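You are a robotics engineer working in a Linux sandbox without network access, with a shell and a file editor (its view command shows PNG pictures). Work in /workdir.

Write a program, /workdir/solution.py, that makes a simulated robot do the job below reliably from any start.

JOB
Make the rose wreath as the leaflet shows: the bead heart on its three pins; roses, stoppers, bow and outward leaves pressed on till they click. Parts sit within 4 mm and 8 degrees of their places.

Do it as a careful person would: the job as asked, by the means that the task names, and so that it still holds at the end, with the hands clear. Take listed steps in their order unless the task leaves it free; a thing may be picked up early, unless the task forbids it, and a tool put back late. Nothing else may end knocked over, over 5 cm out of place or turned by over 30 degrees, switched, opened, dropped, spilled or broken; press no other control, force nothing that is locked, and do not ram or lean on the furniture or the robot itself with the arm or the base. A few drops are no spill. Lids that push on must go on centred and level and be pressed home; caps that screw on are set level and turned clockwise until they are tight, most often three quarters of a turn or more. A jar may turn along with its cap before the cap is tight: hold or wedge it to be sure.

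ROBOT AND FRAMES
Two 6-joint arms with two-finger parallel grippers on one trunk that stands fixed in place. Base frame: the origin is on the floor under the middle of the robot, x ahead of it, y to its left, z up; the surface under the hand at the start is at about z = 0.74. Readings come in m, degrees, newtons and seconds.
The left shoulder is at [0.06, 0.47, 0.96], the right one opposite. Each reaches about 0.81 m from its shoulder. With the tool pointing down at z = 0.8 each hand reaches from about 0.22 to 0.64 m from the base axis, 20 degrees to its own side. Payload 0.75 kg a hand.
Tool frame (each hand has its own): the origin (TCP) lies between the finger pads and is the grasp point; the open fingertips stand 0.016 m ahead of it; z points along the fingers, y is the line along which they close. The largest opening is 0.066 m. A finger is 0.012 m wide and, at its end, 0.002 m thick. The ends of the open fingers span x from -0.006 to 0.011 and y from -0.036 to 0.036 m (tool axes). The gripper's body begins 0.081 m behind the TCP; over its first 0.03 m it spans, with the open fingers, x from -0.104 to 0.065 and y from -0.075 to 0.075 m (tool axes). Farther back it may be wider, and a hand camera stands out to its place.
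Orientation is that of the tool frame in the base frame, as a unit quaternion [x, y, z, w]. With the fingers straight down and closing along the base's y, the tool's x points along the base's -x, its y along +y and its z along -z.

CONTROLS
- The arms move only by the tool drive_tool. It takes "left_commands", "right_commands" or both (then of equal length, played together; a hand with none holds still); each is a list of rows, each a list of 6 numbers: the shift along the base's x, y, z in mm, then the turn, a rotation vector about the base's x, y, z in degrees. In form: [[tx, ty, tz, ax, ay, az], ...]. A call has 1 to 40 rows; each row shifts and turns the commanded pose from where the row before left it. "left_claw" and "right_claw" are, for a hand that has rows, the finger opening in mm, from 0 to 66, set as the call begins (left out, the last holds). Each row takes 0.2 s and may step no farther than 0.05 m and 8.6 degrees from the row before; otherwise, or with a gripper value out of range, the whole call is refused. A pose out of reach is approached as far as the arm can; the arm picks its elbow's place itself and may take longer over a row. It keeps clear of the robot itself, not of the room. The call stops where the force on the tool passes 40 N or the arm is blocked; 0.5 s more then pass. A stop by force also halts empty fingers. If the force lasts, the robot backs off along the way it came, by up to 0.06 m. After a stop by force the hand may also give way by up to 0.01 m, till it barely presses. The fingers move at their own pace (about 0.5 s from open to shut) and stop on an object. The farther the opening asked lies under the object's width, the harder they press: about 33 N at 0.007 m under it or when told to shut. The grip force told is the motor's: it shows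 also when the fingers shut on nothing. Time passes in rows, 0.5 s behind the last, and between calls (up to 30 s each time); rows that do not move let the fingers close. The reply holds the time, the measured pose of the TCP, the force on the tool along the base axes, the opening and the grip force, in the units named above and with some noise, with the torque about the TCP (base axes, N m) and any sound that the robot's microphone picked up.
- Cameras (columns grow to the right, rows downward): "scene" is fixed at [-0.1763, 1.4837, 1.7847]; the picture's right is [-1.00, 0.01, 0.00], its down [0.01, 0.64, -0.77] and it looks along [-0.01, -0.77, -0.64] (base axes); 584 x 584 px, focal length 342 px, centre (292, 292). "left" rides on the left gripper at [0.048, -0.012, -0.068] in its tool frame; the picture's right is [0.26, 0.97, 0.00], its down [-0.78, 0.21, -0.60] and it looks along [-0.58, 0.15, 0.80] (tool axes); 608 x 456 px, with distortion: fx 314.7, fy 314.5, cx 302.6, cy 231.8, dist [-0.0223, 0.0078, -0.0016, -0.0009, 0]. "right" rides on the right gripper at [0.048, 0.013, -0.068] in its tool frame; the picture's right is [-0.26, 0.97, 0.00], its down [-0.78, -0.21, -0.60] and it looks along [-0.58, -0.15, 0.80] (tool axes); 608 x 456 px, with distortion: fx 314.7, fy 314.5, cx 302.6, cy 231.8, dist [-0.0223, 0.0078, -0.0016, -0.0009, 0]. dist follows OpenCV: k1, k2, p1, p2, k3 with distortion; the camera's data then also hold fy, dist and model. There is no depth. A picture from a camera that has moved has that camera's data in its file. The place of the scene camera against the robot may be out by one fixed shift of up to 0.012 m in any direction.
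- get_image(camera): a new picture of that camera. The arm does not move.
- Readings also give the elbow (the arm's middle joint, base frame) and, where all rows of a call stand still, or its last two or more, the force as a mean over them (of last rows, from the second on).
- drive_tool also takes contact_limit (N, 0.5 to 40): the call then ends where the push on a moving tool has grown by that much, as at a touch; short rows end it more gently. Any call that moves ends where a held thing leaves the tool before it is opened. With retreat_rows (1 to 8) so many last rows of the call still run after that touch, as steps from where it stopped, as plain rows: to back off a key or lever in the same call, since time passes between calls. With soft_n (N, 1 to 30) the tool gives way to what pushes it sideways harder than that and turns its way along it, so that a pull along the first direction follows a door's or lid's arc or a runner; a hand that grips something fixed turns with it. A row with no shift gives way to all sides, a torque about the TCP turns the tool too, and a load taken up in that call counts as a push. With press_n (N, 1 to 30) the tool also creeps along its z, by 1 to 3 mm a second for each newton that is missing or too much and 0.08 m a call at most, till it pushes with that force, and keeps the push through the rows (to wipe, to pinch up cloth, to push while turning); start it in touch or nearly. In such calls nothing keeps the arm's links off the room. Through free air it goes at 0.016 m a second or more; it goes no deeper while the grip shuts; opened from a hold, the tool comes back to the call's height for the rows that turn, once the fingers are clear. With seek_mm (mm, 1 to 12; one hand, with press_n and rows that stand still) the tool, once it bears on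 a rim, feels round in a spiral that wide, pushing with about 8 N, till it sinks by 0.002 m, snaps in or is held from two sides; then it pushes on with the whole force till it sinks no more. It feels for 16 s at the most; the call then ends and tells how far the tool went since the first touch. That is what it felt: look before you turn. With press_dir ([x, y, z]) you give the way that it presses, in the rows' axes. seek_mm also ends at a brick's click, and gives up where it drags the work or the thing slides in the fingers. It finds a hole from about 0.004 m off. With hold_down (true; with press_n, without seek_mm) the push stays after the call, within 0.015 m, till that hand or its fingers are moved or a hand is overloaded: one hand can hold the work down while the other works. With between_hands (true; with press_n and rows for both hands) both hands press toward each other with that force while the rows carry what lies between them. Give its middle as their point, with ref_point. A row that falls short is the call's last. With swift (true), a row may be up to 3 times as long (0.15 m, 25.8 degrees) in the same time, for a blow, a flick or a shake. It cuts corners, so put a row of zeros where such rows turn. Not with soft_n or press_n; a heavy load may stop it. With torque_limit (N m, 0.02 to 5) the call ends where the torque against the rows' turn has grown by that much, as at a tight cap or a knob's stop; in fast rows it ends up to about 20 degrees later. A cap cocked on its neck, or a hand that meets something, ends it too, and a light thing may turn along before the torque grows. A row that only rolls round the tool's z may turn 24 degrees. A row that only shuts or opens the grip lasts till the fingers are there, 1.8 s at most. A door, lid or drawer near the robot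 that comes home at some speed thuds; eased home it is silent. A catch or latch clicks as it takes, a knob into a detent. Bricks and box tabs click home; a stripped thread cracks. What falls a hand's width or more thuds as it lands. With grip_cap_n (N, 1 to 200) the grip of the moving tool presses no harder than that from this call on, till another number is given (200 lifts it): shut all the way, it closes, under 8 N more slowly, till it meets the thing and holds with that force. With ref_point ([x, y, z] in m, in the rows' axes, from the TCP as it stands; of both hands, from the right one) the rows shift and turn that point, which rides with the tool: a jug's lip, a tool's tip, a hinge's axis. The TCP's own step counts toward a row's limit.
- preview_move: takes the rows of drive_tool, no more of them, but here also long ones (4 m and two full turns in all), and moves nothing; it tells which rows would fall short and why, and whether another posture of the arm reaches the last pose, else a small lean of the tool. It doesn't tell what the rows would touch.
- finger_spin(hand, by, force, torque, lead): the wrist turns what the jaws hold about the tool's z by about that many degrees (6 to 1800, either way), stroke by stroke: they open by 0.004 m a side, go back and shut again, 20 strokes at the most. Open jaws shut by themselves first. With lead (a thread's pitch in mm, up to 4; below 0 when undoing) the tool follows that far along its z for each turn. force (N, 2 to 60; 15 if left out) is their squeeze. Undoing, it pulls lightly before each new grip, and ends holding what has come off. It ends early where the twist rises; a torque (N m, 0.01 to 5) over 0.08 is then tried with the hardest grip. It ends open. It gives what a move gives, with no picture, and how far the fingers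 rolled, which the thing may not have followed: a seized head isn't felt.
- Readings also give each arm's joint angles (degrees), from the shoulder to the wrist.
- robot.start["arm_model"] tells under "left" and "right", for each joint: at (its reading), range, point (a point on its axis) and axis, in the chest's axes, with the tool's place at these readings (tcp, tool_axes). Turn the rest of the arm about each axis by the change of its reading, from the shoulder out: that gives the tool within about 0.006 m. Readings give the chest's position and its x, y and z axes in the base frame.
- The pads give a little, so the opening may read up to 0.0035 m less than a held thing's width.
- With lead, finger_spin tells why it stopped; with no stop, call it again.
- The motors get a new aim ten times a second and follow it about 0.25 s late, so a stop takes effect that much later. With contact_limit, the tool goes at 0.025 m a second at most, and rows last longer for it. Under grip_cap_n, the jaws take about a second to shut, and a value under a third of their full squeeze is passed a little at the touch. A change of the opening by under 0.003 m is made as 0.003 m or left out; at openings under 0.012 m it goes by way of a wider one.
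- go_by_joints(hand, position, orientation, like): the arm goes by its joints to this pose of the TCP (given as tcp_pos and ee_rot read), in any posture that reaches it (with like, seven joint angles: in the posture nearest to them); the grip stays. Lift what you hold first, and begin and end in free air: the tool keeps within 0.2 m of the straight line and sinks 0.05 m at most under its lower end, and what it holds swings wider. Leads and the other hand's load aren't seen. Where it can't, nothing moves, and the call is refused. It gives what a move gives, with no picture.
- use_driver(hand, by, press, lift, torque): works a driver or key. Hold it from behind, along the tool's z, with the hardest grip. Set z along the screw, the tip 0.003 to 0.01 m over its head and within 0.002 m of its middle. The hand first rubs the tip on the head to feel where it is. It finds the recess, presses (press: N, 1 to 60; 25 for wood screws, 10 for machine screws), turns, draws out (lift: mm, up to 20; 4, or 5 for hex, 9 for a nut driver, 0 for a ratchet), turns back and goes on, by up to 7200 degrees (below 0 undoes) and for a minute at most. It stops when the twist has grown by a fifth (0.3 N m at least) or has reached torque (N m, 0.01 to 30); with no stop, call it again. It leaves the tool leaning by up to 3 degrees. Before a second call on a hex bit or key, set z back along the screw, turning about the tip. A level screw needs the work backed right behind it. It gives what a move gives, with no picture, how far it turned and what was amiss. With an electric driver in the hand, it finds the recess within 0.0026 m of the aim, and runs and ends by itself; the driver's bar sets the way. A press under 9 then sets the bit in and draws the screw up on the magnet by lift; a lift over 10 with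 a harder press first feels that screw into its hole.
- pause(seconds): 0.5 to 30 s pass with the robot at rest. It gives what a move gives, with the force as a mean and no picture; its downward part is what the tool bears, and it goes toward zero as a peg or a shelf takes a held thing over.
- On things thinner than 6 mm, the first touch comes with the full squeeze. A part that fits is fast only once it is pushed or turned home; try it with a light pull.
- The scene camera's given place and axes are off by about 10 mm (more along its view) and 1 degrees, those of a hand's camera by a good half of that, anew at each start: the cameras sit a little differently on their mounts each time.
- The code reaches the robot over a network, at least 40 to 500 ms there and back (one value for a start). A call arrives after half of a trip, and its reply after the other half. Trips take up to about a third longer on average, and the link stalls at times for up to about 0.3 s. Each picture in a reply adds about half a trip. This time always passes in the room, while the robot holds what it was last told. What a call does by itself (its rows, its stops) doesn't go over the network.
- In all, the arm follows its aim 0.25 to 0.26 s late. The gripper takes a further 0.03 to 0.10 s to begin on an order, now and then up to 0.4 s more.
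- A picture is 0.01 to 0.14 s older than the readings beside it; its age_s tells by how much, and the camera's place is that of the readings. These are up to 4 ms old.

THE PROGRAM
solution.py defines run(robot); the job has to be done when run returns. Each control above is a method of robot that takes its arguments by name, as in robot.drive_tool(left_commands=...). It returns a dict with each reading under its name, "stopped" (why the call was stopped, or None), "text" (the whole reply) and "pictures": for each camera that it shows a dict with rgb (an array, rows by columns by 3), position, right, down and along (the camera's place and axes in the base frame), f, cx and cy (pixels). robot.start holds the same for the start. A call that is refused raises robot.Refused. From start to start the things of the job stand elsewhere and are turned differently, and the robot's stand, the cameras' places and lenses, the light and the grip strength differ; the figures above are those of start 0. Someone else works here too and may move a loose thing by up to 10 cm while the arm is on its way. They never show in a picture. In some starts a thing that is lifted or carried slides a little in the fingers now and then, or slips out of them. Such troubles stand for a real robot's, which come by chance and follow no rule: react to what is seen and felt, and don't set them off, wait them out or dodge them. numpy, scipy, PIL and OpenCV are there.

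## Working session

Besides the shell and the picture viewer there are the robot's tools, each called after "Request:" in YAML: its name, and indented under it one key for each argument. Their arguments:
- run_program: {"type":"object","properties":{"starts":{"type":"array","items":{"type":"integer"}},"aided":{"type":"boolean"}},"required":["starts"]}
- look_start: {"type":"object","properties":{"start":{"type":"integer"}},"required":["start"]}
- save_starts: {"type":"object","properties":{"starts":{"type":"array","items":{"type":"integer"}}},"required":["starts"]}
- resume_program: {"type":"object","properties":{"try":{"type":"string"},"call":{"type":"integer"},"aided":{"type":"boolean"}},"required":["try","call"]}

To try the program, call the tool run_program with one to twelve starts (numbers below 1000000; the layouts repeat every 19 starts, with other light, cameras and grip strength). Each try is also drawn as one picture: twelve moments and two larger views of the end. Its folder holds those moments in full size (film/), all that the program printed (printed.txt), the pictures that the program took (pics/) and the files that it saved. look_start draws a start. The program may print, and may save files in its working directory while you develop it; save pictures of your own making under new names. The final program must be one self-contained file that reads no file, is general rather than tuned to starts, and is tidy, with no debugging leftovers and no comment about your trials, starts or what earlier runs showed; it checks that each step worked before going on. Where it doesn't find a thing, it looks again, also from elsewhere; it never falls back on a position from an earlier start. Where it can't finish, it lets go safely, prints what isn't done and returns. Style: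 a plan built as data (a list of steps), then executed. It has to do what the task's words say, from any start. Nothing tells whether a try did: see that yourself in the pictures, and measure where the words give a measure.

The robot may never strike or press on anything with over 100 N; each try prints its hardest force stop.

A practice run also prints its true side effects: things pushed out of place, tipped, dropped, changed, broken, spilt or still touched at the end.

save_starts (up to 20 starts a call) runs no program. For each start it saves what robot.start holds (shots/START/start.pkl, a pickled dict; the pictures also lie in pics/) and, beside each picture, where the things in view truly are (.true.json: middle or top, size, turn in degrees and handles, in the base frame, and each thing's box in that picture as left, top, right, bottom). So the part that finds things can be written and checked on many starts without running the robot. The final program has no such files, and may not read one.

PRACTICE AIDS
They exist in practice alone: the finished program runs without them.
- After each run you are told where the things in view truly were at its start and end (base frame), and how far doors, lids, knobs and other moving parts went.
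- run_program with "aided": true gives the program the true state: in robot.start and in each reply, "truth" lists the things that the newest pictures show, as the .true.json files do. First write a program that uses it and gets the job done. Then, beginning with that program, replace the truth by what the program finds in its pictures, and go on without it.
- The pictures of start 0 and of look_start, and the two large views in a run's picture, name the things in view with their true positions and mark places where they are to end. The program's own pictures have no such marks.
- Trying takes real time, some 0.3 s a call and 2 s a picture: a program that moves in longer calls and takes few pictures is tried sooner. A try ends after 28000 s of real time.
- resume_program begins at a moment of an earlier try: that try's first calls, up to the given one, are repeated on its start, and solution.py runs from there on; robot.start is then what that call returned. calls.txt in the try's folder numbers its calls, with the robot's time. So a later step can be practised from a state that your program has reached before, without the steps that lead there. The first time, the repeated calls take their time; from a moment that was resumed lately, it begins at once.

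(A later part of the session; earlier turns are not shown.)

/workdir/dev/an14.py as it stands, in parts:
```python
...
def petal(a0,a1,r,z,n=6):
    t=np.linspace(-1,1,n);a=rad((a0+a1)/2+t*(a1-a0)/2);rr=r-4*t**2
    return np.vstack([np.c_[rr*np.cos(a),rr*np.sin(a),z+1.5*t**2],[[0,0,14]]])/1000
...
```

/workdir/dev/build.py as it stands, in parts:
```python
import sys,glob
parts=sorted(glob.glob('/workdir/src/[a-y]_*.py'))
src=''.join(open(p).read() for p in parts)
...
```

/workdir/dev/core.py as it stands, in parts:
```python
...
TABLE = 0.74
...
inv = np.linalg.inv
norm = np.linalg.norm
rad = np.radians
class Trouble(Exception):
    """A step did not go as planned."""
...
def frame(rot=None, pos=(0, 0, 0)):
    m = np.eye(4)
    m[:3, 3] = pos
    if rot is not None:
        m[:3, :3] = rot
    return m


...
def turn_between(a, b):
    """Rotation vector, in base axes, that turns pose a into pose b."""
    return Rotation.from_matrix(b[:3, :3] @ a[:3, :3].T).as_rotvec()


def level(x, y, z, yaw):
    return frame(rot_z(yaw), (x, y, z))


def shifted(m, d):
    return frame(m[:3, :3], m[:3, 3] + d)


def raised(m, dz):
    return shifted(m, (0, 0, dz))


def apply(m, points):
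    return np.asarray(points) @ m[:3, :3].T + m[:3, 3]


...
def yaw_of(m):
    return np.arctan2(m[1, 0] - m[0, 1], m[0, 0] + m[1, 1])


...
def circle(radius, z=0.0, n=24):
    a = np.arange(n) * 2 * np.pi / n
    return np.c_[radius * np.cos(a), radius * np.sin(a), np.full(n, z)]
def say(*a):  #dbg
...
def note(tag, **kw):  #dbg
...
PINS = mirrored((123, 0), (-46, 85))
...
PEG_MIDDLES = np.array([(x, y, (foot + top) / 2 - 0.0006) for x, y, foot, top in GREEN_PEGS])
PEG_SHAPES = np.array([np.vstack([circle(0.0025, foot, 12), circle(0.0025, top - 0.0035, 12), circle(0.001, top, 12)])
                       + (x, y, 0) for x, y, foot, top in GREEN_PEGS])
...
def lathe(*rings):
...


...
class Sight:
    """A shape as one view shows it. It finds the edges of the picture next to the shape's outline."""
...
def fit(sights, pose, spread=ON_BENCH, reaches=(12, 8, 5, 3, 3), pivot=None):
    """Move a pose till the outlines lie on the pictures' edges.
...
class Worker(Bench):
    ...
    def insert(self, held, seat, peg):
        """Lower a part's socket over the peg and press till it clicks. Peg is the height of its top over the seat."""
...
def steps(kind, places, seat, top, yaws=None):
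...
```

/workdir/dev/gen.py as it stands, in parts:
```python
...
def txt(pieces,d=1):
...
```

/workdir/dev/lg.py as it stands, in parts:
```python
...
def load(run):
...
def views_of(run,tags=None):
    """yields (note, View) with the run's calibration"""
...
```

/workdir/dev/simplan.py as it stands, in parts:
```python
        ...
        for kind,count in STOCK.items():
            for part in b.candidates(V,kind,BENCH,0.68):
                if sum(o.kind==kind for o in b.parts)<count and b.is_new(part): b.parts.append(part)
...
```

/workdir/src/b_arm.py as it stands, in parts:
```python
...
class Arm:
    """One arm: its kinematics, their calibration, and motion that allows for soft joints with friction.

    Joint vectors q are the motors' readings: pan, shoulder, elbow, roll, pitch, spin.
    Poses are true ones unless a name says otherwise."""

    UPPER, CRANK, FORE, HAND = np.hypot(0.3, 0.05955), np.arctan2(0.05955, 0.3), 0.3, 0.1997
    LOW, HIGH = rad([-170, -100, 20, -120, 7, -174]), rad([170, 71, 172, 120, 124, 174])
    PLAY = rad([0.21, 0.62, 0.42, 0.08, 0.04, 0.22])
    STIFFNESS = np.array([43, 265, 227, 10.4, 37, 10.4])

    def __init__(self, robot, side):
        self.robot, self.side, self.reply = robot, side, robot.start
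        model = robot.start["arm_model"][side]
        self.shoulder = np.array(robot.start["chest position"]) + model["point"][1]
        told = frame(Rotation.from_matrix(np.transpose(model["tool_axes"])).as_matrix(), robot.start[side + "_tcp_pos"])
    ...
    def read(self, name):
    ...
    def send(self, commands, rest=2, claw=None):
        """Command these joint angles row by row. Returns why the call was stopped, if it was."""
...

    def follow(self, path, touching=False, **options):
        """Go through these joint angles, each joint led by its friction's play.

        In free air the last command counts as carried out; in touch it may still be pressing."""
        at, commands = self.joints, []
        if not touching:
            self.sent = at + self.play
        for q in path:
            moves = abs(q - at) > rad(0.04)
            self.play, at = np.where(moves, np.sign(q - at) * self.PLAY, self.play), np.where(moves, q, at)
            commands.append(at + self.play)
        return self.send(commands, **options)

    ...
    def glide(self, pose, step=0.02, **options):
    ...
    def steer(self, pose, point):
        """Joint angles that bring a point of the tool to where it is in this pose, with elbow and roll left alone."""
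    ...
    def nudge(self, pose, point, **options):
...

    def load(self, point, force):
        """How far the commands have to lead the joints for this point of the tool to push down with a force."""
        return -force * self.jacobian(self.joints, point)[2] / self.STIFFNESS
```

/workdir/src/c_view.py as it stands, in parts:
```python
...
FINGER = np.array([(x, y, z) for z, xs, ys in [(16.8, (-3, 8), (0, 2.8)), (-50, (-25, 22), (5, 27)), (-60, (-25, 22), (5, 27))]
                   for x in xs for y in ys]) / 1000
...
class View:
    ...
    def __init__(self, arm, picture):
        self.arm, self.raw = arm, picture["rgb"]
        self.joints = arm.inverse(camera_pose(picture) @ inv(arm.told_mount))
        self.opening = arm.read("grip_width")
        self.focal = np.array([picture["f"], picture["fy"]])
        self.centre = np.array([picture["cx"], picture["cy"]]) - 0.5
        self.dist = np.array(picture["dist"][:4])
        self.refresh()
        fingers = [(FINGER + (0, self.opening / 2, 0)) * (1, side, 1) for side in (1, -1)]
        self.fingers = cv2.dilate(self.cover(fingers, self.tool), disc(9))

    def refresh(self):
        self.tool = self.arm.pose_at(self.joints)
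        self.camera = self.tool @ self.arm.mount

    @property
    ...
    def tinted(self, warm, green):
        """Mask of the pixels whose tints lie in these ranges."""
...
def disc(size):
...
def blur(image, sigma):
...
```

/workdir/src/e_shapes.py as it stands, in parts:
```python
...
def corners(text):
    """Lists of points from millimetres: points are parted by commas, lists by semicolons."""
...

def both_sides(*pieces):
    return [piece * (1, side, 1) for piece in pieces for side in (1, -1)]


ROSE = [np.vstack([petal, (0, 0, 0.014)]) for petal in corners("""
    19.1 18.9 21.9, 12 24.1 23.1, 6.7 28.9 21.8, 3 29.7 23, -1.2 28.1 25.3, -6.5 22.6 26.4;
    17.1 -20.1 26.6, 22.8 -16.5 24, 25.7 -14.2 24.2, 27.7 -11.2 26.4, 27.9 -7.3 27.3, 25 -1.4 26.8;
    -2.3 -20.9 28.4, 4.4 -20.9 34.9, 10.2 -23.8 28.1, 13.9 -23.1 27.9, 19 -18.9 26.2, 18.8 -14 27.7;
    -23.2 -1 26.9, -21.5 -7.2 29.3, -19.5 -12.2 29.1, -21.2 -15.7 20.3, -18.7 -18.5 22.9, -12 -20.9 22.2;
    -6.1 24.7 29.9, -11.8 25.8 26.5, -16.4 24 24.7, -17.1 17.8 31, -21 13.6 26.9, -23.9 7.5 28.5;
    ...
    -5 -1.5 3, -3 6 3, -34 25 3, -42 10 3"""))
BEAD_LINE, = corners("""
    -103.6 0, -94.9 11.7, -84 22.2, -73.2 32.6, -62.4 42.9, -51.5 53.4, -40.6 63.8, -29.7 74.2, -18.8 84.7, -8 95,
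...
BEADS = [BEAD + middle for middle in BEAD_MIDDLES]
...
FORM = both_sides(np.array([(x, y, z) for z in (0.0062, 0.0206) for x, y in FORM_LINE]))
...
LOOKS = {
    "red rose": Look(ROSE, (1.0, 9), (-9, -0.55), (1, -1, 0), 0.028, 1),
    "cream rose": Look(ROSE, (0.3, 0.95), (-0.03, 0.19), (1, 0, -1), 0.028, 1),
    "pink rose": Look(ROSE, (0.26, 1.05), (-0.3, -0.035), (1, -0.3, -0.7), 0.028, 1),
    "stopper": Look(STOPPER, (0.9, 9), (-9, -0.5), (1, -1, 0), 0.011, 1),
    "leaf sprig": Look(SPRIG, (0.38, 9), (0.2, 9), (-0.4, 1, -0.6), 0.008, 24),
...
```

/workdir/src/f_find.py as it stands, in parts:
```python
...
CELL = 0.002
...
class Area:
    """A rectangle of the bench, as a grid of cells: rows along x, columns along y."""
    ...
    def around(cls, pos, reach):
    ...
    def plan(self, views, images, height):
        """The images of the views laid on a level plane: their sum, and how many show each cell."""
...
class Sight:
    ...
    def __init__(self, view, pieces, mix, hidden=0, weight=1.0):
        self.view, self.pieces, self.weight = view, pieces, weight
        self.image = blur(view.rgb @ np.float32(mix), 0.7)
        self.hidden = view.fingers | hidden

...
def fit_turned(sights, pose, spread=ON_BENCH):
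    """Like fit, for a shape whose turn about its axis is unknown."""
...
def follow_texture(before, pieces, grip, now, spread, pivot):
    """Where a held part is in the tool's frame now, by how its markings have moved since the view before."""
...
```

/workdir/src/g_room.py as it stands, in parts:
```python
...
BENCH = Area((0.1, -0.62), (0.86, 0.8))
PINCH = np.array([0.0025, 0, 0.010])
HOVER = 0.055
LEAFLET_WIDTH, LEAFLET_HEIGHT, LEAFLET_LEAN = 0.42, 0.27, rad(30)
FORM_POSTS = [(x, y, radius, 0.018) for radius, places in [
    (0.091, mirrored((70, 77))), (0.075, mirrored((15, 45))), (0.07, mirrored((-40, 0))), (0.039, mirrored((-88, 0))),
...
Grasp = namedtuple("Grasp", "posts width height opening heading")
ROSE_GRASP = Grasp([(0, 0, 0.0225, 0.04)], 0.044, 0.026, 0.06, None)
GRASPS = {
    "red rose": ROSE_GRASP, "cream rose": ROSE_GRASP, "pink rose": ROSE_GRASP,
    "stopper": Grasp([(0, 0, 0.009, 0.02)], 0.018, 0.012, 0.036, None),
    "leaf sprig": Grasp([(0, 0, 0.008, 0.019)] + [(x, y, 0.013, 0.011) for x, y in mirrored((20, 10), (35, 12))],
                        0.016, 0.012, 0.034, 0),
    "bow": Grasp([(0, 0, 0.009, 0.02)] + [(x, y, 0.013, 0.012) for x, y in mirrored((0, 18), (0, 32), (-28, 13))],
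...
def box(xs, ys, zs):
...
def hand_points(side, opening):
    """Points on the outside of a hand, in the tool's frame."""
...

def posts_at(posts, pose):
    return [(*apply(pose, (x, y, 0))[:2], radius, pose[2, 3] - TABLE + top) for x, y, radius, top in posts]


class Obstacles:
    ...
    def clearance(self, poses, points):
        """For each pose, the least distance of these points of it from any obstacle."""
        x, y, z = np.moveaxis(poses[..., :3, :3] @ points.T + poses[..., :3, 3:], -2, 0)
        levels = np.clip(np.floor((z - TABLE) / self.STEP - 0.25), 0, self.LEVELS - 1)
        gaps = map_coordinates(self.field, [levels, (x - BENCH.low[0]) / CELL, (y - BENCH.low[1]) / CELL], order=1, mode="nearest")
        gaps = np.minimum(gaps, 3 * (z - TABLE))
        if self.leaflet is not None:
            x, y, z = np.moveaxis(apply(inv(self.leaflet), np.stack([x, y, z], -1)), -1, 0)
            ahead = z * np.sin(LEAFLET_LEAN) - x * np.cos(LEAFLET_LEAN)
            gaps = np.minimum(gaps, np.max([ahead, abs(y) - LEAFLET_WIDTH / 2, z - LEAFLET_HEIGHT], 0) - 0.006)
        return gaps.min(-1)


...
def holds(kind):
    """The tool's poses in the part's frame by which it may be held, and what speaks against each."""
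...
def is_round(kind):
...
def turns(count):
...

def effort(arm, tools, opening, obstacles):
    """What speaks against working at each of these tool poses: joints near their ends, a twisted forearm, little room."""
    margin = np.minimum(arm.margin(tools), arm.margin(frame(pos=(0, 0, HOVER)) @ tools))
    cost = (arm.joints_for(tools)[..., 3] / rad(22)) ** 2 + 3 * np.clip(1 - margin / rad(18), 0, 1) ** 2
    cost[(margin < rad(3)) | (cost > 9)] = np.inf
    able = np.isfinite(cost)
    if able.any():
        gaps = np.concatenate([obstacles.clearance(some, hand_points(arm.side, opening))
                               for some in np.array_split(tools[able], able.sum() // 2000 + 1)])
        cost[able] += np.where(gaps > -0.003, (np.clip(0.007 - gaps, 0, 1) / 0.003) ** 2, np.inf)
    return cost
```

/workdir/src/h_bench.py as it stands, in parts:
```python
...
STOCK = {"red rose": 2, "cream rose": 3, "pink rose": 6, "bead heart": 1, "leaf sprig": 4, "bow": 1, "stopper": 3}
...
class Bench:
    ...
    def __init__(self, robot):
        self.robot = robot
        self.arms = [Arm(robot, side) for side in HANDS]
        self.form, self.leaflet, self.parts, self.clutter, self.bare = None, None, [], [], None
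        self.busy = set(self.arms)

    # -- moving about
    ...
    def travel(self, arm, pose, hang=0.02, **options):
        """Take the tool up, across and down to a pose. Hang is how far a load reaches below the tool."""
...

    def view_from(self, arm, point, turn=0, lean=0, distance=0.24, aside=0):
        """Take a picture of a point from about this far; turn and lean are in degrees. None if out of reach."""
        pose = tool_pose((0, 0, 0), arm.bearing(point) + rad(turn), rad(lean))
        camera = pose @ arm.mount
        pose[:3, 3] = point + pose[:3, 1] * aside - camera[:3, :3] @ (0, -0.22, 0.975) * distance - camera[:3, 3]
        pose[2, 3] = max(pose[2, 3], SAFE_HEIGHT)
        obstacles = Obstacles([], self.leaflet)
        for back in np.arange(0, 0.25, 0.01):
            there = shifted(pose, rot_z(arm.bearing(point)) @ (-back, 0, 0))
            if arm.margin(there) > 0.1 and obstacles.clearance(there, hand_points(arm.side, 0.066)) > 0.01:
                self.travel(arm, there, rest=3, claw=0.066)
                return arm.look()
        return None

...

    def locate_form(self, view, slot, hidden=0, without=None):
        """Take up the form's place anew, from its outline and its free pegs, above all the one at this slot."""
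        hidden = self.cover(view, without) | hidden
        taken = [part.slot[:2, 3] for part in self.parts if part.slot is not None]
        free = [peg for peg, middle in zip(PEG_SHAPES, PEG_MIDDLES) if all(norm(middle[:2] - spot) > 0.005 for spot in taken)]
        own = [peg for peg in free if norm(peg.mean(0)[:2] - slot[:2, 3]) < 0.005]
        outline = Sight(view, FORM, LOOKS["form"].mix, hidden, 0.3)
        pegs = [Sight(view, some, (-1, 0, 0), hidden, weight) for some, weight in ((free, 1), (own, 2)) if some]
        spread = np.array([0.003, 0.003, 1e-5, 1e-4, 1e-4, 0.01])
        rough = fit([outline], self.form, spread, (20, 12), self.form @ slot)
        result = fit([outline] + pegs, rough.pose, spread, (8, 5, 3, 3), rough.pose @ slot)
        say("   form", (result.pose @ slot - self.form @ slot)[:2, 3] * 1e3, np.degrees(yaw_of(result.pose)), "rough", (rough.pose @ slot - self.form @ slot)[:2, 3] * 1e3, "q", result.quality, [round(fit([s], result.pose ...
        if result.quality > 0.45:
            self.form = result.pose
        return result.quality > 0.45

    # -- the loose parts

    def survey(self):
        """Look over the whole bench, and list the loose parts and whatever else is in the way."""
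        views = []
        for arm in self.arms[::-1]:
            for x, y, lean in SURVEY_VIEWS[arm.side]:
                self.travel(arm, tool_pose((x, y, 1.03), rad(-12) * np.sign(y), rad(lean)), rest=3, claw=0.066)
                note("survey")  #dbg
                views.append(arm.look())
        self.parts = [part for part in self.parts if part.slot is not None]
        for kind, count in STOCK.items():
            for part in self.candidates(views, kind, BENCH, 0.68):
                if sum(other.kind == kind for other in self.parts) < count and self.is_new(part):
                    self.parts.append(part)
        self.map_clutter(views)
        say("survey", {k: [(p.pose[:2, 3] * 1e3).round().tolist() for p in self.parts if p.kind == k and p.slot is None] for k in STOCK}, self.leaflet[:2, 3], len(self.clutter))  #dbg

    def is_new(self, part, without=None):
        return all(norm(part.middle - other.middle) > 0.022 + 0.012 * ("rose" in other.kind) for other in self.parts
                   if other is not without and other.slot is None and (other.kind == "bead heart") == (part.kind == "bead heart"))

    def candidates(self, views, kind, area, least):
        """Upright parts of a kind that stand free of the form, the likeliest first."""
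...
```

```bash
cd /workdir/dev; cat > an32.py <<'E'
from learn import *
from gen import txt
V,arms,form=views_of('010_start3',('hover','shut'))
vs=[v for v in V if v.note['kind']=='stopper' and v.n<398]
def sq(P,v,pose):
    if v.note['tag']!='shut': return P
    g=inv(v.tool)@pose;M=inv(g)@np.diag([1,(v.opening+0.0008)/0.018,1,1])@g;M[:3,3]=0
    return [apply(M,p) for p in P]
res=[]
for H in(16,17,18,19):
  for re in(6.5,7,7.5,8):
    for rm in(8.7,9):
      for a in(0.2,0.33):
        P=[lathe((re,0),(rm,H*a),(rm,H*(1-a)),(re,H))]
        f=[fit([Sight(v,sq(P,v,v.note['pose']),(1,-1,0))],v.note['pose']) for v in vs]
        d=[round(float((f[i+1].pose-f[i].pose)[:3,3]@vs[i].tool[:3,0]*1e3),2) for i in(0,2)]
        res.append((round(float(np.mean([x.quality for x in f])),3),H,re,rm,a,d))
for r in sorted(res)[::-1][:8]: print(r)
pieces,poses=pickle.load(open('rose2.pkl','rb'))
print(txt(pieces[:13]))
E
python3 an32.py
```

```text
(0.917, 19, 7, 9, 0.2, [-0.39, -0.37])
(0.916, 18, 7.5, 9, 0.2, [-0.62, -0.65])
(0.911, 17, 8, 9, 0.2, [-0.89, -0.96])
(0.901, 17, 8, 9, 0.33, [-0.94, -0.98])
(0.899, 19, 7, 8.7, 0.2, [-0.43, -0.45])
(0.898, 17, 8, 8.7, 0.2, [-0.97, -1.03])
(0.892, 18, 7.5, 8.7, 0.2, [-0.74, -0.77])
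(0.879, 17, 8, 8.7, 0.33, [-0.98, -1.04])
    19.3 18.7 22.1, 12 24.1 22.7, 6.6 28.8 21.9, 2.9 29.7 22.9, -1.4 28.1 25.2, -6.6 22.6 26.3, 1.6 7.6 14.1;
    17 -20.1 26.6, 23.1 -16.2 23.7, 25.7 -14 24.2, 27.6 -11.3 26.2, 27.8 -7.2 27.3, 25 -1.4 26.9, 7.3 -3.5 14;
    -2.7 -20.8 29, 5.1 -20.8 35.2, 10.1 -23.7 28, 14 -23 28, 19.2 -18.6 25.9, 18.9 -14 27.7, 3.2 -6.1 14;
    -23.1 -1.3 27, -21.4 -7.5 29.4, -19.2 -12.2 29.3, -21.3 -15.4 20.6, -18.9 -18.5 22.2, -11.8 -20.5 22.4, -5.8
    -3.8 13.9;
    -6.2 24.7 29.9, -12.1 25.7 26.3, -16.5 23.9 24.9, -16.8 16.5 32.4, -20.9 13.5 26.9, -24.2 7.1 28.6, -4.8 5.7 14;
    -20.1 14.9 27.1, -23.2 9.9 27.5, -24.6 5.2 30.6, -24.6 0.3 22.5, -22.3 -5.6 27.1, -20.9 -11.6 27.1, -6.8 0.7 14;
    21.3 -10.4 33, 22.1 -9.3 33.1, 26.8 -0.8 29.7, 27.1 2.4 28.9, 25.5 5.2 29.3, 21.7 10.7 27.5, 7.2 -0.1 14;
    20.2 6 29.6, 22.1 9.6 27.8, 18.3 20.2 22.2, 17.2 17.9 27.4, 10.1 20.1 33.9, 6.6 21.7 30.6, 4.8 4.8 13.9;
    -18.9 -14.8 27, -14.8 -21.5 29.7, -12.4 -23.5 31.3, -8.6 -24 32.1, -3.4 -22.7 33, 2 -20.3 32.7, -2.8 -6.3 14;
    -11.4 17.6 35.9, -17.1 18.8 30.2, -23.2 10.1 26.9, -25 3.2 30.6, -19 -1.1 33.4, -17.1 -7.1 31.6, -5.6 2 14;
    -1.6 -17.7 35.8, 3.9 -22.3 31.6, 10.9 -22.9 31, 15.3 -16.8 35.9, 17.9 -12.2 35.6, 16.8 -5.9 36.2, 3.1 -4.8 14;
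    12 17.6 37.3, 6.6 20.4 32.6, -0.6 21.6 32.7, -9.6 25.5 28.4, -12.5 19.9 32.6, -12.4 13.1 34.8, -0.7 5.7 14;
    16 1.8 38.5, 11.4 10.3 37.3, 0.2 15.3 37.8, -10.9 11.2 40.4, -15.2 1.5 38.4, -15 -8.6 37.9, 0.1 -14.8 37.4, 11.2
    -9.9 37.7, 0 0 30;
```

```bash
cd /workdir; python3 - <<'E'
import re,pickle,sys,textwrap
sys.path.insert(0,'dev')
import numpy as np
def sub(path,a,b,n=1):
    s=open(path).read();assert s.count(a)>=1,(path,a);open(path,'w').write(s.replace(a,b) if n==0 else s.replace(a,b,n))
def txt(pieces):
    return ';\n'.join(textwrap.fill(', '.join(' '.join(('%.1f'%c).rstrip('0').rstrip('.').replace('-0','-0').replace(' ','') or '0' for c in q).replace(' ','_') for q in np.asarray(p)*1e3),116,initial_indent='    ',subsequent_indent='    ',break_on_hyphens=False).replace('_',' ') for p in pieces)
pieces,_=pickle.load(open('dev/rose2.pkl','rb'))
s=open('src/e_shapes.py').read()
i=s.index('ROSE = [');j=s.index('SPRIG =')
s=s[:i]+'PETALS = corners("""\n'+txt([p[:-1] for p in pieces[:12]])+'""")\n'+'''ROSE = ([np.vstack([petal, petal.mean(0) * (0.3, 0.3, 0) + (0, 0, 0.014)]) for petal in PETALS]
        + [lathe((16.2, 11.8), (21, 22)), lathe((10, 30), (15.6, 38), (8.3, 41))])
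STOPPER = [lathe((6.6, 0), (9, 4), (9, 16), (6.6, 20))]
'''+s[j:]
i=s.index('BOW = [');j=s.index('BEAD_LINE')
bow=pickle.load(open('dev/bow1.pkl','rb'))
s=s[:i]+'BOW = [lathe((8.8, 0), (8.8, 17.9), (5.9, 20.7))] + both_sides(*corners("""\n'+txt(bow[1:4])+'"""))\n'+s[j:]
s=s.replace('''def both_sides(*pieces):
    return [piece * (1, side, 1) for piece in pieces for side in (1, -1)]
''','''def both_sides(*pieces):
    return [piece * (1, side, 1) for piece in pieces for side in (1, -1)]


def squashed(pieces, across, ratio):
    """The shape as the fingers flatten it along a direction."""
    return [piece + np.outer(piece @ across, across) * (ratio - 1) for piece in pieces]
''')
open('src/e_shapes.py','w').write(s)

sub('src/b_arm.py','rad([170, 71, 172','rad([170, 70, 172')
sub('src/b_arm.py','''    def follow(self, path, touching=False, **options):
        """Go through these joint angles, each joint led by its friction's play.

        In free air the last command counts as carried out; in touch it may still be pressing."""
        at, commands = self.joints, []
        if not touching:
            self.sent = at + self.play
''','''    def follow(self, path, trust=1.0, **options):
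        """Go through these joint angles, each joint led by its friction's play.

        Trust is how far the joints' readings tell where the last command lies: not at all while the tool presses."""
        at, commands = self.joints, []
        self.sent = self.sent + trust * (at + self.play - self.sent)
''')
sub('src/b_arm.py','''    def load(self, point, force):''','''    def relax(self):
        """Take the command back to where the joints stand."""
        self.send([self.joints], rest=1)
        self.play = np.zeros(6)

    def load(self, point, force):''')
sub('src/g_room.py','0.044, 0.026, 0.06, None','0.045, 0.026, 0.06, None')
sub('src/g_room.py','''        gaps = np.minimum(gaps, 3 * (z - TABLE))
''','''        gaps = np.min([gaps, 3 * (z - TABLE), np.maximum(x - DECK_EDGE, z - DECK_TOP)], 0)
''')
sub('src/g_room.py','HOVER = 0.055\n','HOVER = 0.055\nDECK_EDGE, DECK_TOP = 0.135, 0.92\n')
E
grep -n "ROSE = " -B14 -A14 src/e_shapes.py | cut -c1-130 | tail -22
cat > /workdir/src/j_job.py <<'E'
# ---------------------------------------------------------------- handling the parts

Step = namedtuple("Step", "kind slot peg")
Move = namedtuple("Move", "cost arm part tool spot")
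RELAY_COST = 5.0
SPARE_OPENING = 0.006
IN_FINGERS = np.array([0.0015, 0.0009, 0.0015, 0.024, 0.06, 0.024])
EYELETS = np.array([(x, y, 0) for x, y in PINS])


class Held:
    """A part in a hand. Grip is the part's pose in the tool's frame."""

    def __init__(self, arm, part, view, pieces):
        self.arm, self.part, self.first_view, self.pieces = arm, part, view, pieces
        self.grip = self.first_grip = inv(view.tool) @ part.pose
        self.width = arm.read("grip_width")

    @property
    def pose(self):
        return self.arm.pose @ self.grip

    def feel(self):
        if self.arm.read("grip_width") < 0.6 * self.width:
            raise Trouble(f"the {self.part.kind} slipped out of the fingers")

    def check(self, view):
        """Take up any slide of the part in the fingers from a view."""
        self.feel()
        pivot = frame(pos=PINCH)
        if self.part.look.pieces is ROSE:
            result = follow_texture(self.first_view, self.pieces, self.first_grip, view, IN_FINGERS, pivot)
            grip = result.pose
        else:
            sights = [Sight(view, self.pieces, self.part.look.mix)]
            same = fit(sights, view.tool @ self.grip, IN_FINGERS / 10, (3, 3), view.tool @ pivot)
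            result = fit(sights, view.tool @ self.grip, IN_FINGERS, pivot=view.tool @ pivot)
            say("   same", same.quality, result.quality)  #dbg
            result = result if result.quality > same.quality + 0.08 else same
            grip = inv(view.tool) @ result.pose
        say("   held", (grip - self.first_grip)[:3, 3] * 1e3, np.degrees(turn_between(self.first_grip, grip)), "q", result.quality, "w", self.arm.read("grip_width") * 1e3)  #dbg
        if result.quality > 0.25:
            self.grip = grip

    def cover(self, view):
        return cv2.dilate(view.cover(self.pieces, self.pose), disc(9))


class Search:
    """The odds of where a peg truly is, against where it was seen."""

    OFFSETS = np.stack(np.meshgrid(*[np.arange(-12, 13) * 0.0005] * 2, [0.0], indexing="ij"), -1)[:, :, 0]

    def __init__(self):
        far = norm(self.OFFSETS, axis=2)
        self.odds = np.exp(-0.5 * (far / 0.001) ** 2) + 0.03 * np.exp(-0.5 * (far / 0.0025) ** 2)

    def aim(self):
        return self.OFFSETS.reshape(-1, 3)[blur(self.odds, 2).argmax()]

    def missed(self, offset):
        self.odds *= 1 - 0.85 * np.exp(-(norm(self.OFFSETS[..., :2] - offset[:2], axis=2) / 0.0014) ** 4)


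class Worker(Bench):
    """Plans and carries out the steps."""

    # -- planning

    def efforts(self, arm, kind, poses, opening, obstacles, count):
        """For each pose of a part and each hold: the least effort, and the tool's pose for it."""
        ways, costs = holds(kind)
        tools = np.array(poses)[:, None, None] @ turns(count if is_round(kind) else 1)[:, None] @ ways
        cost = effort(arm, tools, opening, obstacles) + costs / 2
        return cost.min(1), np.take_along_axis(tools, cost.argmin(1)[:, None, :, None, None], 1)[:, 0]

    def choose(self, step):
        """The best next move toward a step: a part straight to its place, or to a spot for a new grasp."""
        kind, grasp = step.kind, GRASPS[step.kind]
        loose = [part for part in self.parts if part.kind == kind and part.slot is None]
        moves, picks = [], {}
        for part in loose:
            obstacles = self.obstacles(part)
            for arm in self.arms:
                pick, tools = self.efforts(arm, kind, [part.pose], grasp.opening, obstacles, 36)
                place = self.efforts(arm, kind, [self.form @ step.slot], grasp.width + SPARE_OPENING, obstacles, 48)[0]
                picks[part, arm] = pick[0], tools[0], place[0]
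                best = (pick + place).argmin()
                moves.append(Move((pick + place).min(), arm, part, tools[0, best], None))
        if moves and min(move.cost for move in moves) > RELAY_COST + 1 and kind != "bead heart":
            moves += self.relays(kind, picks)
        move = min(moves, key=lambda move: move.cost, default=None)
        if move is None or not np.isfinite(move.cost):
            raise Trouble(f"no {kind} is in sight and in reach")
        return move

    def free_spots(self, kind, obstacles):
        """Poses on the bare mat, clear of all else, at which a part of this kind may be put down."""
        cells = BENCH.points[::8, ::8][cv2.erode(cv2.dilate(self.bare, disc(41)), disc(77))[::8, ::8] > 0]
        cells = cells[np.argsort(np.max([norm(cells - arm.shoulder[:2], axis=1) for arm in self.arms], 0))]
        poses = np.array([level(x, y, TABLE, 0) for x, y in cells])[:, None] @ turns(1 if is_round(kind) else 8)
        rims = np.vstack([circle(radius, 0.006, 12) + (x, y, 0) for x, y, radius, _ in GRASPS[kind].posts])
        middles = np.array([(x, y, 0.006) for x, y, _, _ in GRASPS[kind].posts])
        free = obstacles.clearance(poses, np.vstack([rims, middles])) > 0.012
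        return poses[free][:100 if is_round(kind) else 240]

    def relays(self, kind, picks):
        grasp, obstacles, moves = GRASPS[kind], self.obstacles(), []
        spots = self.free_spots(kind, obstacles)
        if not len(spots):
            return moves
        there = {arm: self.efforts(arm, kind, spots, grasp.opening, obstacles, 18)[0] for arm in self.arms}
        onward = np.min([(there[arm] + place).min(1) for (_, arm), (_, _, place) in picks.items()], 0)
        for (part, arm), (pick, tools, _) in picks.items():
            costs = pick + there[arm] + onward[:, None]
            i, best = np.unravel_index(costs.argmin(), costs.shape)
            moves.append(Move(RELAY_COST + 0.7 * costs[i, best], arm, part, tools[best], spots[i]))
        return moves

    def best_pose(self, held, pose, opening):
        """The pose itself, or for a round part that turn of it which suits the hand best."""
        poses = pose @ turns(72 if is_round(held.part.kind) else 1)
        costs = effort(held.arm, poses @ inv(held.grip), opening, self.obstacles(held.part), slack=0.003)
        if not np.isfinite(costs.min()):
            raise Trouble(f"the {held.part.kind} can't be put there as it is held")
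        return poses[costs.argmin()]

    # -- picking up and putting down

    def inspect(self, view, part):
        """Measure a loose part's pose from a near view; it may have been moved a little."""
        look = part.look
        sights = [Sight(view, look.pieces, look.mix)]
        near = [] if look.pieces is BEADS else self.candidates([view], part.kind, Area.around(part.pose[:3, 3], 0.06), 0.45)
        for pose in [other.pose for other in near if self.is_new(other, part)][:2] + [part.pose]:
            result = fit_turned(sights, pose) if look.pieces is ROSE else fit(sights, pose)
            say("   inspect", (result.pose - part.pose)[:2, 3] * 1e3, result.quality, result.seen)  #dbg
            if result.quality > 0.6 and result.seen > 0.1:
                part.pose = result.pose if look.pieces is not STOPPER else frame(pos=result.pose[:3, 3])
                return
        self.doubts.append(part)
        raise Trouble(f"the {part.kind} is no longer where it was")

    def pick(self, arm, part, tool):
        grasp, planned = part.grasp, part.pose
        self.travel(arm, raised(tool, HOVER), rest=3, claw=grasp.opening)
        note("hover", kind=part.kind, pose=part.pose)  #dbg
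        self.inspect(arm.look(), part)
        if norm((part.pose - planned)[:2, 3]) > 0.012:
            return None
        tool = shifted(tool, (part.pose - planned)[:3, 3]) if is_round(part.kind) else part.pose @ inv(planned) @ tool
        arm.glide(raised(tool, 0.016), 0.012)
        for trust in (1, 0.6, 0.6, 0.6):
            arm.nudge(tool, PINCH, trust=trust)
            miss = apply(arm.pose, PINCH) - apply(tool, PINCH)
            if norm(miss) < 0.0018:
                break
        say("   at", miss * 1e3, trust)  #dbg
        if norm(miss) > 0.005:
            raise Trouble(f"the fingers did not get down to the {part.kind}")
        arm.send([], rest=5, claw=0)
        note("shut", kind=part.kind, pose=part.pose)  #dbg
        view, width = arm.look(), arm.read("grip_width")
        if not 0.5 * grasp.width < width < grasp.width + 0.003:
            raise Trouble(f"the fingers did not close on the {part.kind}")
        across = view.tool[:3, 1] * (1, 1, 0)
        centred = shifted(part.pose, across * (across @ (apply(view.tool, PINCH) - apply(tool, PINCH))))
        pieces = part.look.pieces
        if pieces is not BEADS:
            pieces = squashed(pieces, across @ centred[:3, :3], min((width + 0.0008) / grasp.width, 1))
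        sights, spread = [Sight(view, pieces, part.look.mix)], np.array([0.002, 0.002, 0.0003, 0.005, 0.005, 0.06])
        result = fit(sights, centred, spread)
        if part.look.pieces is ROSE and result.quality < 0.72:
            result = max(result, fit_turned(sights, centred, spread), key=lambda result: result.quality)
        say("   shut", (result.pose - centred)[:3, 3] * 1e3, np.degrees(turn_between(centred, result.pose)), result.quality, "w", width * 1e3, "g", arm.read("grasp_force"), "grip", (inv(view.tool) @ result.pose)[:3, 3] * 1e3)  #dbg
        part.pose = result.pose if result.quality > 0.4 else centred
        return Held(arm, part, view, pieces)

    def let_go(self, arm, opening):
        arm.relax()
        arm.send([], rest=3, claw=opening)
        arm.glide(raised(arm.pose, HOVER), 0.012, rest=3)

    def carry(self, held, pose):
        hang = (held.arm.pose - held.pose)[2, 3] + 0.03 * (held.pieces is BEADS)
        self.travel(held.arm, pose @ inv(held.grip), hang=max(hang - 0.005, 0.02), rest=3)
        note("carried", kind=held.part.kind, grip=held.grip)  #dbg
        view = held.arm.look()
        held.check(view)
        return view

    def set_down(self, held, spot):
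        arm, part = held.arm, held.part
        spot = self.best_pose(held, spot, part.grasp.opening)
        self.carry(held, raised(spot, 0.03))
        arm.glide(raised(spot, 0.012) @ inv(held.grip), 0.01)
        for trust in (1, 0, 0):
            arm.nudge(raised(spot, -0.002) @ inv(held.grip), held.grip[:3, 3], rest=3, trust=trust)
            if (held.pose - spot)[2, 3] < 0.0015:
                break
        say("   set", (held.pose - spot)[:3, 3] * 1e3)  #dbg
        part.pose = level(*held.pose[:2, 3], TABLE, yaw_of(held.pose))
        self.let_go(arm, part.grasp.opening)

    # -- pressing on

    def press_on(self, held, step):
        arm, part, search = held.arm, held.part, Search()
        opening = part.grasp.width + SPARE_OPENING
        for _ in range(4):
            slot = inv(self.form) @ self.best_pose(held, self.form @ step.slot, opening)
            views = []
            for height in (0.11, 0.034):
                views.append(self.carry(held, raised(self.form @ slot, step.peg + height)))
                views[-1].hide(held.cover(views[-1]))
            self.locate_form(views, slot, part)
            if self.thread(held, self.form @ slot, step.peg, search) and self.press(held, self.form @ slot):
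                part.slot = slot
                self.let_go(arm, opening)
                note("left", kind=part.kind, slot=slot)  #dbg
                if AFTER: self.locate_form([arm.look()], slot)  #dbg
                return
            arm.relax()
        raise Trouble(f"the {part.kind} did not go on its peg")

    def thread(self, held, seat, peg, search):
        """Dab a part on the peg till its socket takes it. Peg is the height of the peg's top over the seat."""
        arm, mouth = held.arm, held.grip[:3, 3]
        tool = seat @ inv(held.grip)
        arm.sounds = ""
        arm.glide(raised(tool, peg + 0.016), 0.008)
        for dab in range(6):
            aim = shifted(tool, search.aim())
            arm.nudge(raised(aim, peg + 0.006), mouth, trust=0 if dab else 1)
            show("near", held, seat)  #dbg
            arm.nudge(raised(aim, peg - 0.008), mouth, rest=3, trust=0.5)
            show("in", held, seat)  #dbg
            if (held.pose - seat)[2, 3] > peg - 0.005:
                arm.send([arm.sent + arm.load(mouth, 2.5)], rest=3)
                show("more", held, seat)  #dbg
            held.feel()
            miss = (held.pose - seat)[:3, 3]
            if miss[2] < peg - 0.005:
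                return True
            search.missed(miss)
        return False

    def press(self, held, seat):
        """Push a threaded part down, harder and harder, till it clicks."""
        arm, mouth = held.arm, held.grip[:3, 3]
        drops = np.linspace(0, (held.pose - seat)[2, 3], 5)[1:]
        arm.follow([arm.steer(raised(arm.pose, -drop), mouth) for drop in drops], trust=0)
        show("down", held, seat)  #dbg
        base = arm.sent
        for force in range(4, 36, 4):
            if "snap" in arm.sounds or arm.send(np.linspace(arm.sent, base + arm.load(mouth, force), 3)[1:], rest=3):
                break
            show(f"press {force}", held, seat)  #dbg
        return "snap" in arm.sounds

    # -- the bead heart

    def watch(self, held, helper):
        """Measure both the carried heart and the form in a picture of the other hand."""
        held.feel()
        note("watch", grip=held.grip, tool=held.arm.pose, form=self.form)  #dbg
        view = helper.look()
        view.hide(cv2.dilate(view.cover(hand_shape(held.arm.side, 0.015), held.arm.pose), disc(9)))
        spread = np.array([0.003, 0.003, 0.003, 0.04, 0.04, 0.03])
        result = fit([Sight(view, BEADS, (0, 0.5, 0.5))], held.pose, spread, (12, 8, 5, 3, 3), held.arm.pose @ frame(pos=PINCH))
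        grip = inv(held.arm.pose) @ result.pose
        say("   watch", (grip - held.first_grip)[:3, 3] * 1e3, np.degrees(turn_between(held.first_grip, grip)), "q", result.quality, result.seen)  #dbg
        if result.quality > 0.4:
            held.grip = grip
        view.hide(held.cover(view))
        self.locate_form([view], np.eye(4), held.part)

    def lay_heart(self, held, step):
        arm, middle = held.arm, EYELETS.mean(0)
        helper, = set(self.arms) - {arm}

        def misses():
            return apply(held.pose, EYELETS) - apply(self.form @ step.slot, EYELETS)

        def lower(height, trust):
            arm.nudge(raised(self.form @ step.slot, height) @ inv(held.grip), apply(held.grip, middle), rest=3, trust=trust)
            say("     lower", height * 1e3, misses() * 1e3, arm.reply.get(arm.side + "_mean force"))  #dbg

        self.carry(held, raised(self.form @ step.slot, 0.07))
        self.busy.clear()
        self.view_from(helper, apply(self.form, (0.01, 0.03, 0.03)), lean=8, distance=0.29, shoot=False)
        self.busy.add(arm)
        self.watch(held, helper)
        for _ in range(8):
            arm.glide(raised(self.form @ step.slot, 0.05) @ inv(held.grip), 0.008)
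            lower(step.peg + 0.012, 1)
            self.watch(held, helper)
            for _ in range(4):
                lower(step.peg + 0.006, 0.6)
                if norm(misses()[:, :2], axis=1).max() < 0.002:
                    break
            lower(step.peg - 0.009, 0.5)
            self.watch(held, helper)
            say("     seen", misses() * 1e3)  #dbg
            if norm(misses()[:, :2], axis=1).max() < 0.004 and misses()[:, 2].max() < step.peg - 0.003:
                lower(-0.001, 0)
                self.watch(held, helper)
                say("     seen", misses() * 1e3)  #dbg
                held.part.slot = step.slot
                self.let_go(arm, held.part.grasp.width + SPARE_OPENING)
                note("left", kind=held.part.kind, slot=step.slot)  #dbg
                if AFTER: helper.look()  #dbg
                return
            arm.relax()
        raise Trouble("the bead heart did not go on its pins")

    # -- a whole step

    def do(self, step):
        """Bring one part to its place, in one move or by way of the bench."""
        for _ in range(6):
            move = self.choose(step)
            say(step.kind, step.slot[:2, 3] * 1e3, move.arm.side, "from", move.part.pose[:2, 3] * 1e3, "cost", move.cost, "lean", np.degrees(np.arccos(-move.tool[2, 2])), "via", None if move.spot is None else move.spot[:2, 3] * 1e3, "call", self.robot.n)  #dbg
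            try:
                held = self.pick(move.arm, move.part, move.tool)
            except Trouble as trouble:
                say("TROUBLE", str(trouble))  #dbg
                self.let_go(move.arm, move.part.grasp.opening)
                self.survey()
                continue
            if held is None:
                continue
            if move.spot is None:
                return self.lay_heart(held, step) if step.kind == "bead heart" else self.press_on(held, step)
            self.set_down(held, move.spot)
        raise Trouble(f"the {step.kind} could not be brought to its place")


AFTER = True  #dbg
def show(tag, held, seat):  #dbg
    arm = held.arm; say("    ", tag, (held.pose - seat)[:3, 3] * 1e3, "rot", np.degrees(turn_between(seat, held.pose)).round(1), "F", np.round(arm.reply.get(arm.side + "_mean force"), 1), arm.sounds)  #dbg
E
python3 - <<'E'
def sub(path,a,b):
    path='/workdir/src/'+path;s=open(path).read();assert s.count(a)==1,(path,a,s.count(a));open(path,'w').write(s.replace(a,b))
sub('c_view.py','''        self.fingers = cv2.dilate(self.cover(fingers, self.tool), disc(9))
''','''        self.fingers = cv2.dilate(self.cover(fingers, self.tool), disc(9))
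        self.hidden = self.fingers

    def hide(self, mask):
        self.hidden = self.hidden | mask
''')
sub('f_find.py','self.hidden = view.fingers | hidden','self.hidden = view.hidden | hidden')
sub('g_room.py','''def posts_at(posts, pose):''','''def hand_shape(side, opening):
    """A hand as convex pieces: its two fingers, and all that lies behind them."""
    points = hand_points(side, opening)
    fingers = [(FINGER + (0, opening / 2, 0)) * (1, way, 1) for way in (1, -1)]
    return fingers + [np.vstack([points[points[:, 2] < -0.06], box((-30, 30), (-45, 45), (-55, -230))])]


def posts_at(posts, pose):''')
sub('g_room.py','def effort(arm, tools, opening, obstacles):','def effort(arm, tools, opening, obstacles, slack=0.0):')
sub('g_room.py','cost[(margin < rad(3)) | (cost > 9)] = np.inf','cost[(margin < rad(3) - 10 * slack) | (cost > 9 + 1000 * slack)] = np.inf')
sub('g_room.py','gaps > -0.003,','gaps > -0.003 - slack,')
sub('h_bench.py','''        self.busy = set(self.arms)
''','''        self.busy, self.doubts = set(self.arms), []
''')
sub('h_bench.py','''distance=0.24, aside=0):''','''distance=0.24, aside=0, shoot=True):''')
sub('h_bench.py','''                return arm.look()
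        return None''','''                return arm.look() if shoot else None
        return None''')
s=open('/workdir/src/h_bench.py').read()
i=s.index('    def locate_form(');j=s.index('    # -- the loose parts')
s=s[:i]+'''    def locate_form(self, views, slot, without=None):
        """Take up the form's place anew, from its outline and its free pegs, above all the one at this slot."""
        taken = [part.slot[:2, 3] for part in self.parts if part.slot is not None]
        free = [peg for peg, middle in zip(PEG_SHAPES, PEG_MIDDLES) if all(norm(middle[:2] - spot) > 0.005 for spot in taken)]
        own = [peg for peg in free if norm(peg.mean(0)[:2] - slot[:2, 3]) < 0.005]
        outlines, pegs = [], []
        for view in views:
            hidden = self.cover(view, without)
            outlines.append(Sight(view, FORM, LOOKS["form"].mix, hidden, 0.3))
            pegs += [Sight(view, some, (-1, 0, 0), hidden, weight) for some, weight in ((free, 1), (own, 2)) if some]
        spread = np.array([0.003, 0.003, 1e-5, 1e-4, 1e-4, 0.01])
        rough = fit(outlines, self.form, spread, (20, 12), self.form @ slot)
        result = fit(outlines + pegs, rough.pose, spread, (8, 5, 3, 3), rough.pose @ slot)
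        say("   form", (result.pose @ slot - self.form @ slot)[:2, 3] * 1e3, np.degrees(yaw_of(result.pose)), "rough", (rough.pose @ slot - self.form @ slot)[:2, 3] * 1e3, "q", result.quality, np.array([fit([s], result.pose, spread * 1e-3, (3,)).seen for s in outlines + pegs]))  #dbg
        if result.quality > 0.45:
            self.form = result.pose
        return result.quality > 0.45

'''+s[j:]
s=s.replace('''        for kind, count in STOCK.items():
            for part in self.candidates(views, kind, BENCH, 0.68):
                if sum(other.kind == kind for other in self.parts) < count and self.is_new(part):
                    self.parts.append(part)
''','''        for kind, count in STOCK.items():
            for part in self.ranked(views, kind):
                if sum(other.kind == kind for other in self.parts) < count and self.is_new(part):
                    self.parts.append(part)
''')
s=s.replace('''    def is_new(self, part, without=None):''','''    def ranked(self, views, kind):
        """The candidates of a kind. Those off the work mat, or that failed a near look before, come last."""
        own_mat = BENCH.plan(views, [view.tinted((-0.2, 0.14), (-0.08, 0.08)) - 0.5 for view in views], 0)[0] > 0
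        own_mat = cv2.morphologyEx(own_mat.astype(np.uint8), cv2.MORPH_OPEN, disc(15))
        away = cv2.distanceTransform(1 - own_mat, cv2.DIST_L2, 5) * CELL

        def doubt(part):
            failures = sum(other.kind == kind and norm(other.middle - part.middle) < 0.015 for other in self.doubts)
            return failures + (away[BENCH.cells(part.middle)] > 0.07)

        return sorted(self.candidates(views, kind, BENCH, 0.6), key=doubt)

    def is_new(self, part, without=None):''')
open('/workdir/src/h_bench.py','w').write(s)
E
cd /workdir; sed -i 's/for part in b.candidates(V,kind,BENCH,0.68):/for part in b.ranked(V,kind):/; s/V,arms,form=views_of(run,(.survey.,));/V,arms,form=views_of(run,("survey",));V=V[:8];/' dev/simplan.py; rm -f /tmp/w0*.pkl; python3 dev/build.py dev/rec.py dev/e7.py; cd dev; time python3 simplan.py 010_start3 010_start2
```

```text
28-    -20.1 14.9 27.1, -23.2 9.9 27.5, -24.6 5.2 30.6, -24.6 0.3 22.5, -22.3 -5.6 27.1, -20.9 -11.6 27.1;
29-    21.3 -10.4 33, 22.1 -9.3 33.1, 26.8 -0.8 29.7, 27.1 2.4 28.9, 25.5 5.2 29.3, 21.7 10.7 27.5;
30-    20.2 6 29.6, 22.1 9.6 27.8, 18.3 20.2 22.2, 17.2 17.9 27.4, 10.1 20.1 33.9, 6.6 21.7 30.6;
31-    -18.9 -14.8 27, -14.8 -21.5 29.7, -12.4 -23.5 31.3, -8.6 -24 32.1, -3.4 -22.7 33, 2 -20.3 32.7;
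32-    -11.4 17.6 35.9, -17.1 18.8 30.2, -23.2 10.1 26.9, -25 3.2 30.6, -19 -1.1 33.4, -17.1 -7.1 31.6;
33-    -1.6 -17.7 35.8, 3.9 -22.3 31.6, 10.9 -22.9 31, 15.3 -16.8 35.9, 17.9 -12.2 35.6, 16.8 -5.9 36.2;
34-    12 17.6 37.3, 6.6 20.4 32.6, -0.6 21.6 32.7, -9.6 25.5 28.4, -12.5 19.9 32.6, -12.4 13.1 34.8""")
35:ROSE = ([np.vstack([petal, petal.mean(0) * (0.3, 0.3, 0) + (0, 0, 0.014)]) for petal in PETALS]
36-        + [lathe((16.2, 11.8), (21, 22)), lathe((10, 30), (15.6, 38), (8.3, 41))])
37-STOPPER = [lathe((6.6, 0), (9, 4), (9, 16), (6.6, 20))]
38-SPRIG = [lathe((8, 0), (8, 16.4), (5.1, 19))] + corners("""
39-    4.8 2.6 4.5, 8.3 13.6 6.4, 13.7 20.8 9.5, 22.1 25 8, 31 25.3 6, 41.6 22.8 5.6, 47.6 19.2 3, 45.1 13.6 5.6,
40-    37.9 6.2 8.9, 29.6 1.1 11.5, 21.5 -2.5 6.3, 13.3 -2.8 6;
41-    4.4 -2.8 4.4, 13.4 3.1 5.9, 21.7 3.9 6, 32.4 3.9 9, 40.2 -3.1 5.8, 45.8 -12.1 5.3, 47.6 -19.3 2.9, 41.3 -21.7 5.8,
42-    29.3 -21.4 9.5, 21.2 -19.4 8.1, 14.5 -16.1 6.6, 9 -11.1 4.2""")
43-BOW = [lathe((8.8, 0), (8.8, 17.9), (5.9, 20.7))] + both_sides(*corners("""
44-    3.6 6 9.9, -3.5 5.8 7.9, 8.1 41.9 10.6, -12.3 40.7 5.3, 10.9 40.1 15.5, -15.8 41.3 14.2, 7.2 22.6 13.3,
45-    -9.5 24.2 15.4;
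46-    -5 1 4, -3.1 5.7 3.7, -39.9 30.2 3.5, -35.3 18.8 5.8;
47-    -5.1 -1.4 5.3, -3 4 4, -36.8 19.4 4.7, -46.3 11.1 2.5"""))
48-BEAD_LINE, = corners("""
49-    -103.6 0, -94.9 11.7, -84 22.2, -73.2 32.6, -62.4 42.9, -51.5 53.4, -40.6 63.8, -29.7 74.2, -18.8 84.7, -8 95,
crea[82. 36.]r c5.1 l0 via[228. -76.] | pink[27. 80.]r c5.1 l0 via[228. -76.] | pink[78. 91.]r c6.2 l24 via[244. 132.] | bead[0. 0.]l c9.7 l10  | [-29.7  74.2   9. ] 44.48669295857786
stop[123.   0.]l c7.1 l8  | stop[-46.  85.]l c1.0 l8  | stop[-46. -85.]l c5.7 l16  | leaf[141.  98.]l c0.2 l0  | leaf[141. -98.]l c16.2 l8 via[228. -76.] | leaf[141. -98.]r c15.8 l24  | leaf[ 39. 150.]l c0.1 l0  | leaf[  39. -150.]l c5.9 l0 via[244.  20.] | leaf[  39. -150.]r c0.1 l0  | bow[-126.    0.]l c6.3 l0  | 

pink[78. 91.]r c6.0 l0 via[324. -92.] | bead[0. 0.]l c9.7 l10  | [-29.7 -74.2   9. ] -40.08203801700174
stop[123.   0.]l c6.6 l8  | stop[-46.  85.]l c1.0 l0  | no stopper is in sight and in reach | leaf[141.  98.]l c0.2 l0  | leaf[141. -98.]l c4.1 l24  | leaf[ 39. 150.]l c0.1 l0  | leaf[  39. -150.]l c5.4 l8 via[228. -12.] | leaf[  39. -150.]r c0.3 l8  | bow[-126.    0.]r c6.4 l0  | 

real	0m47.869s
user	0m44.687s
sys	0m1.705s
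```

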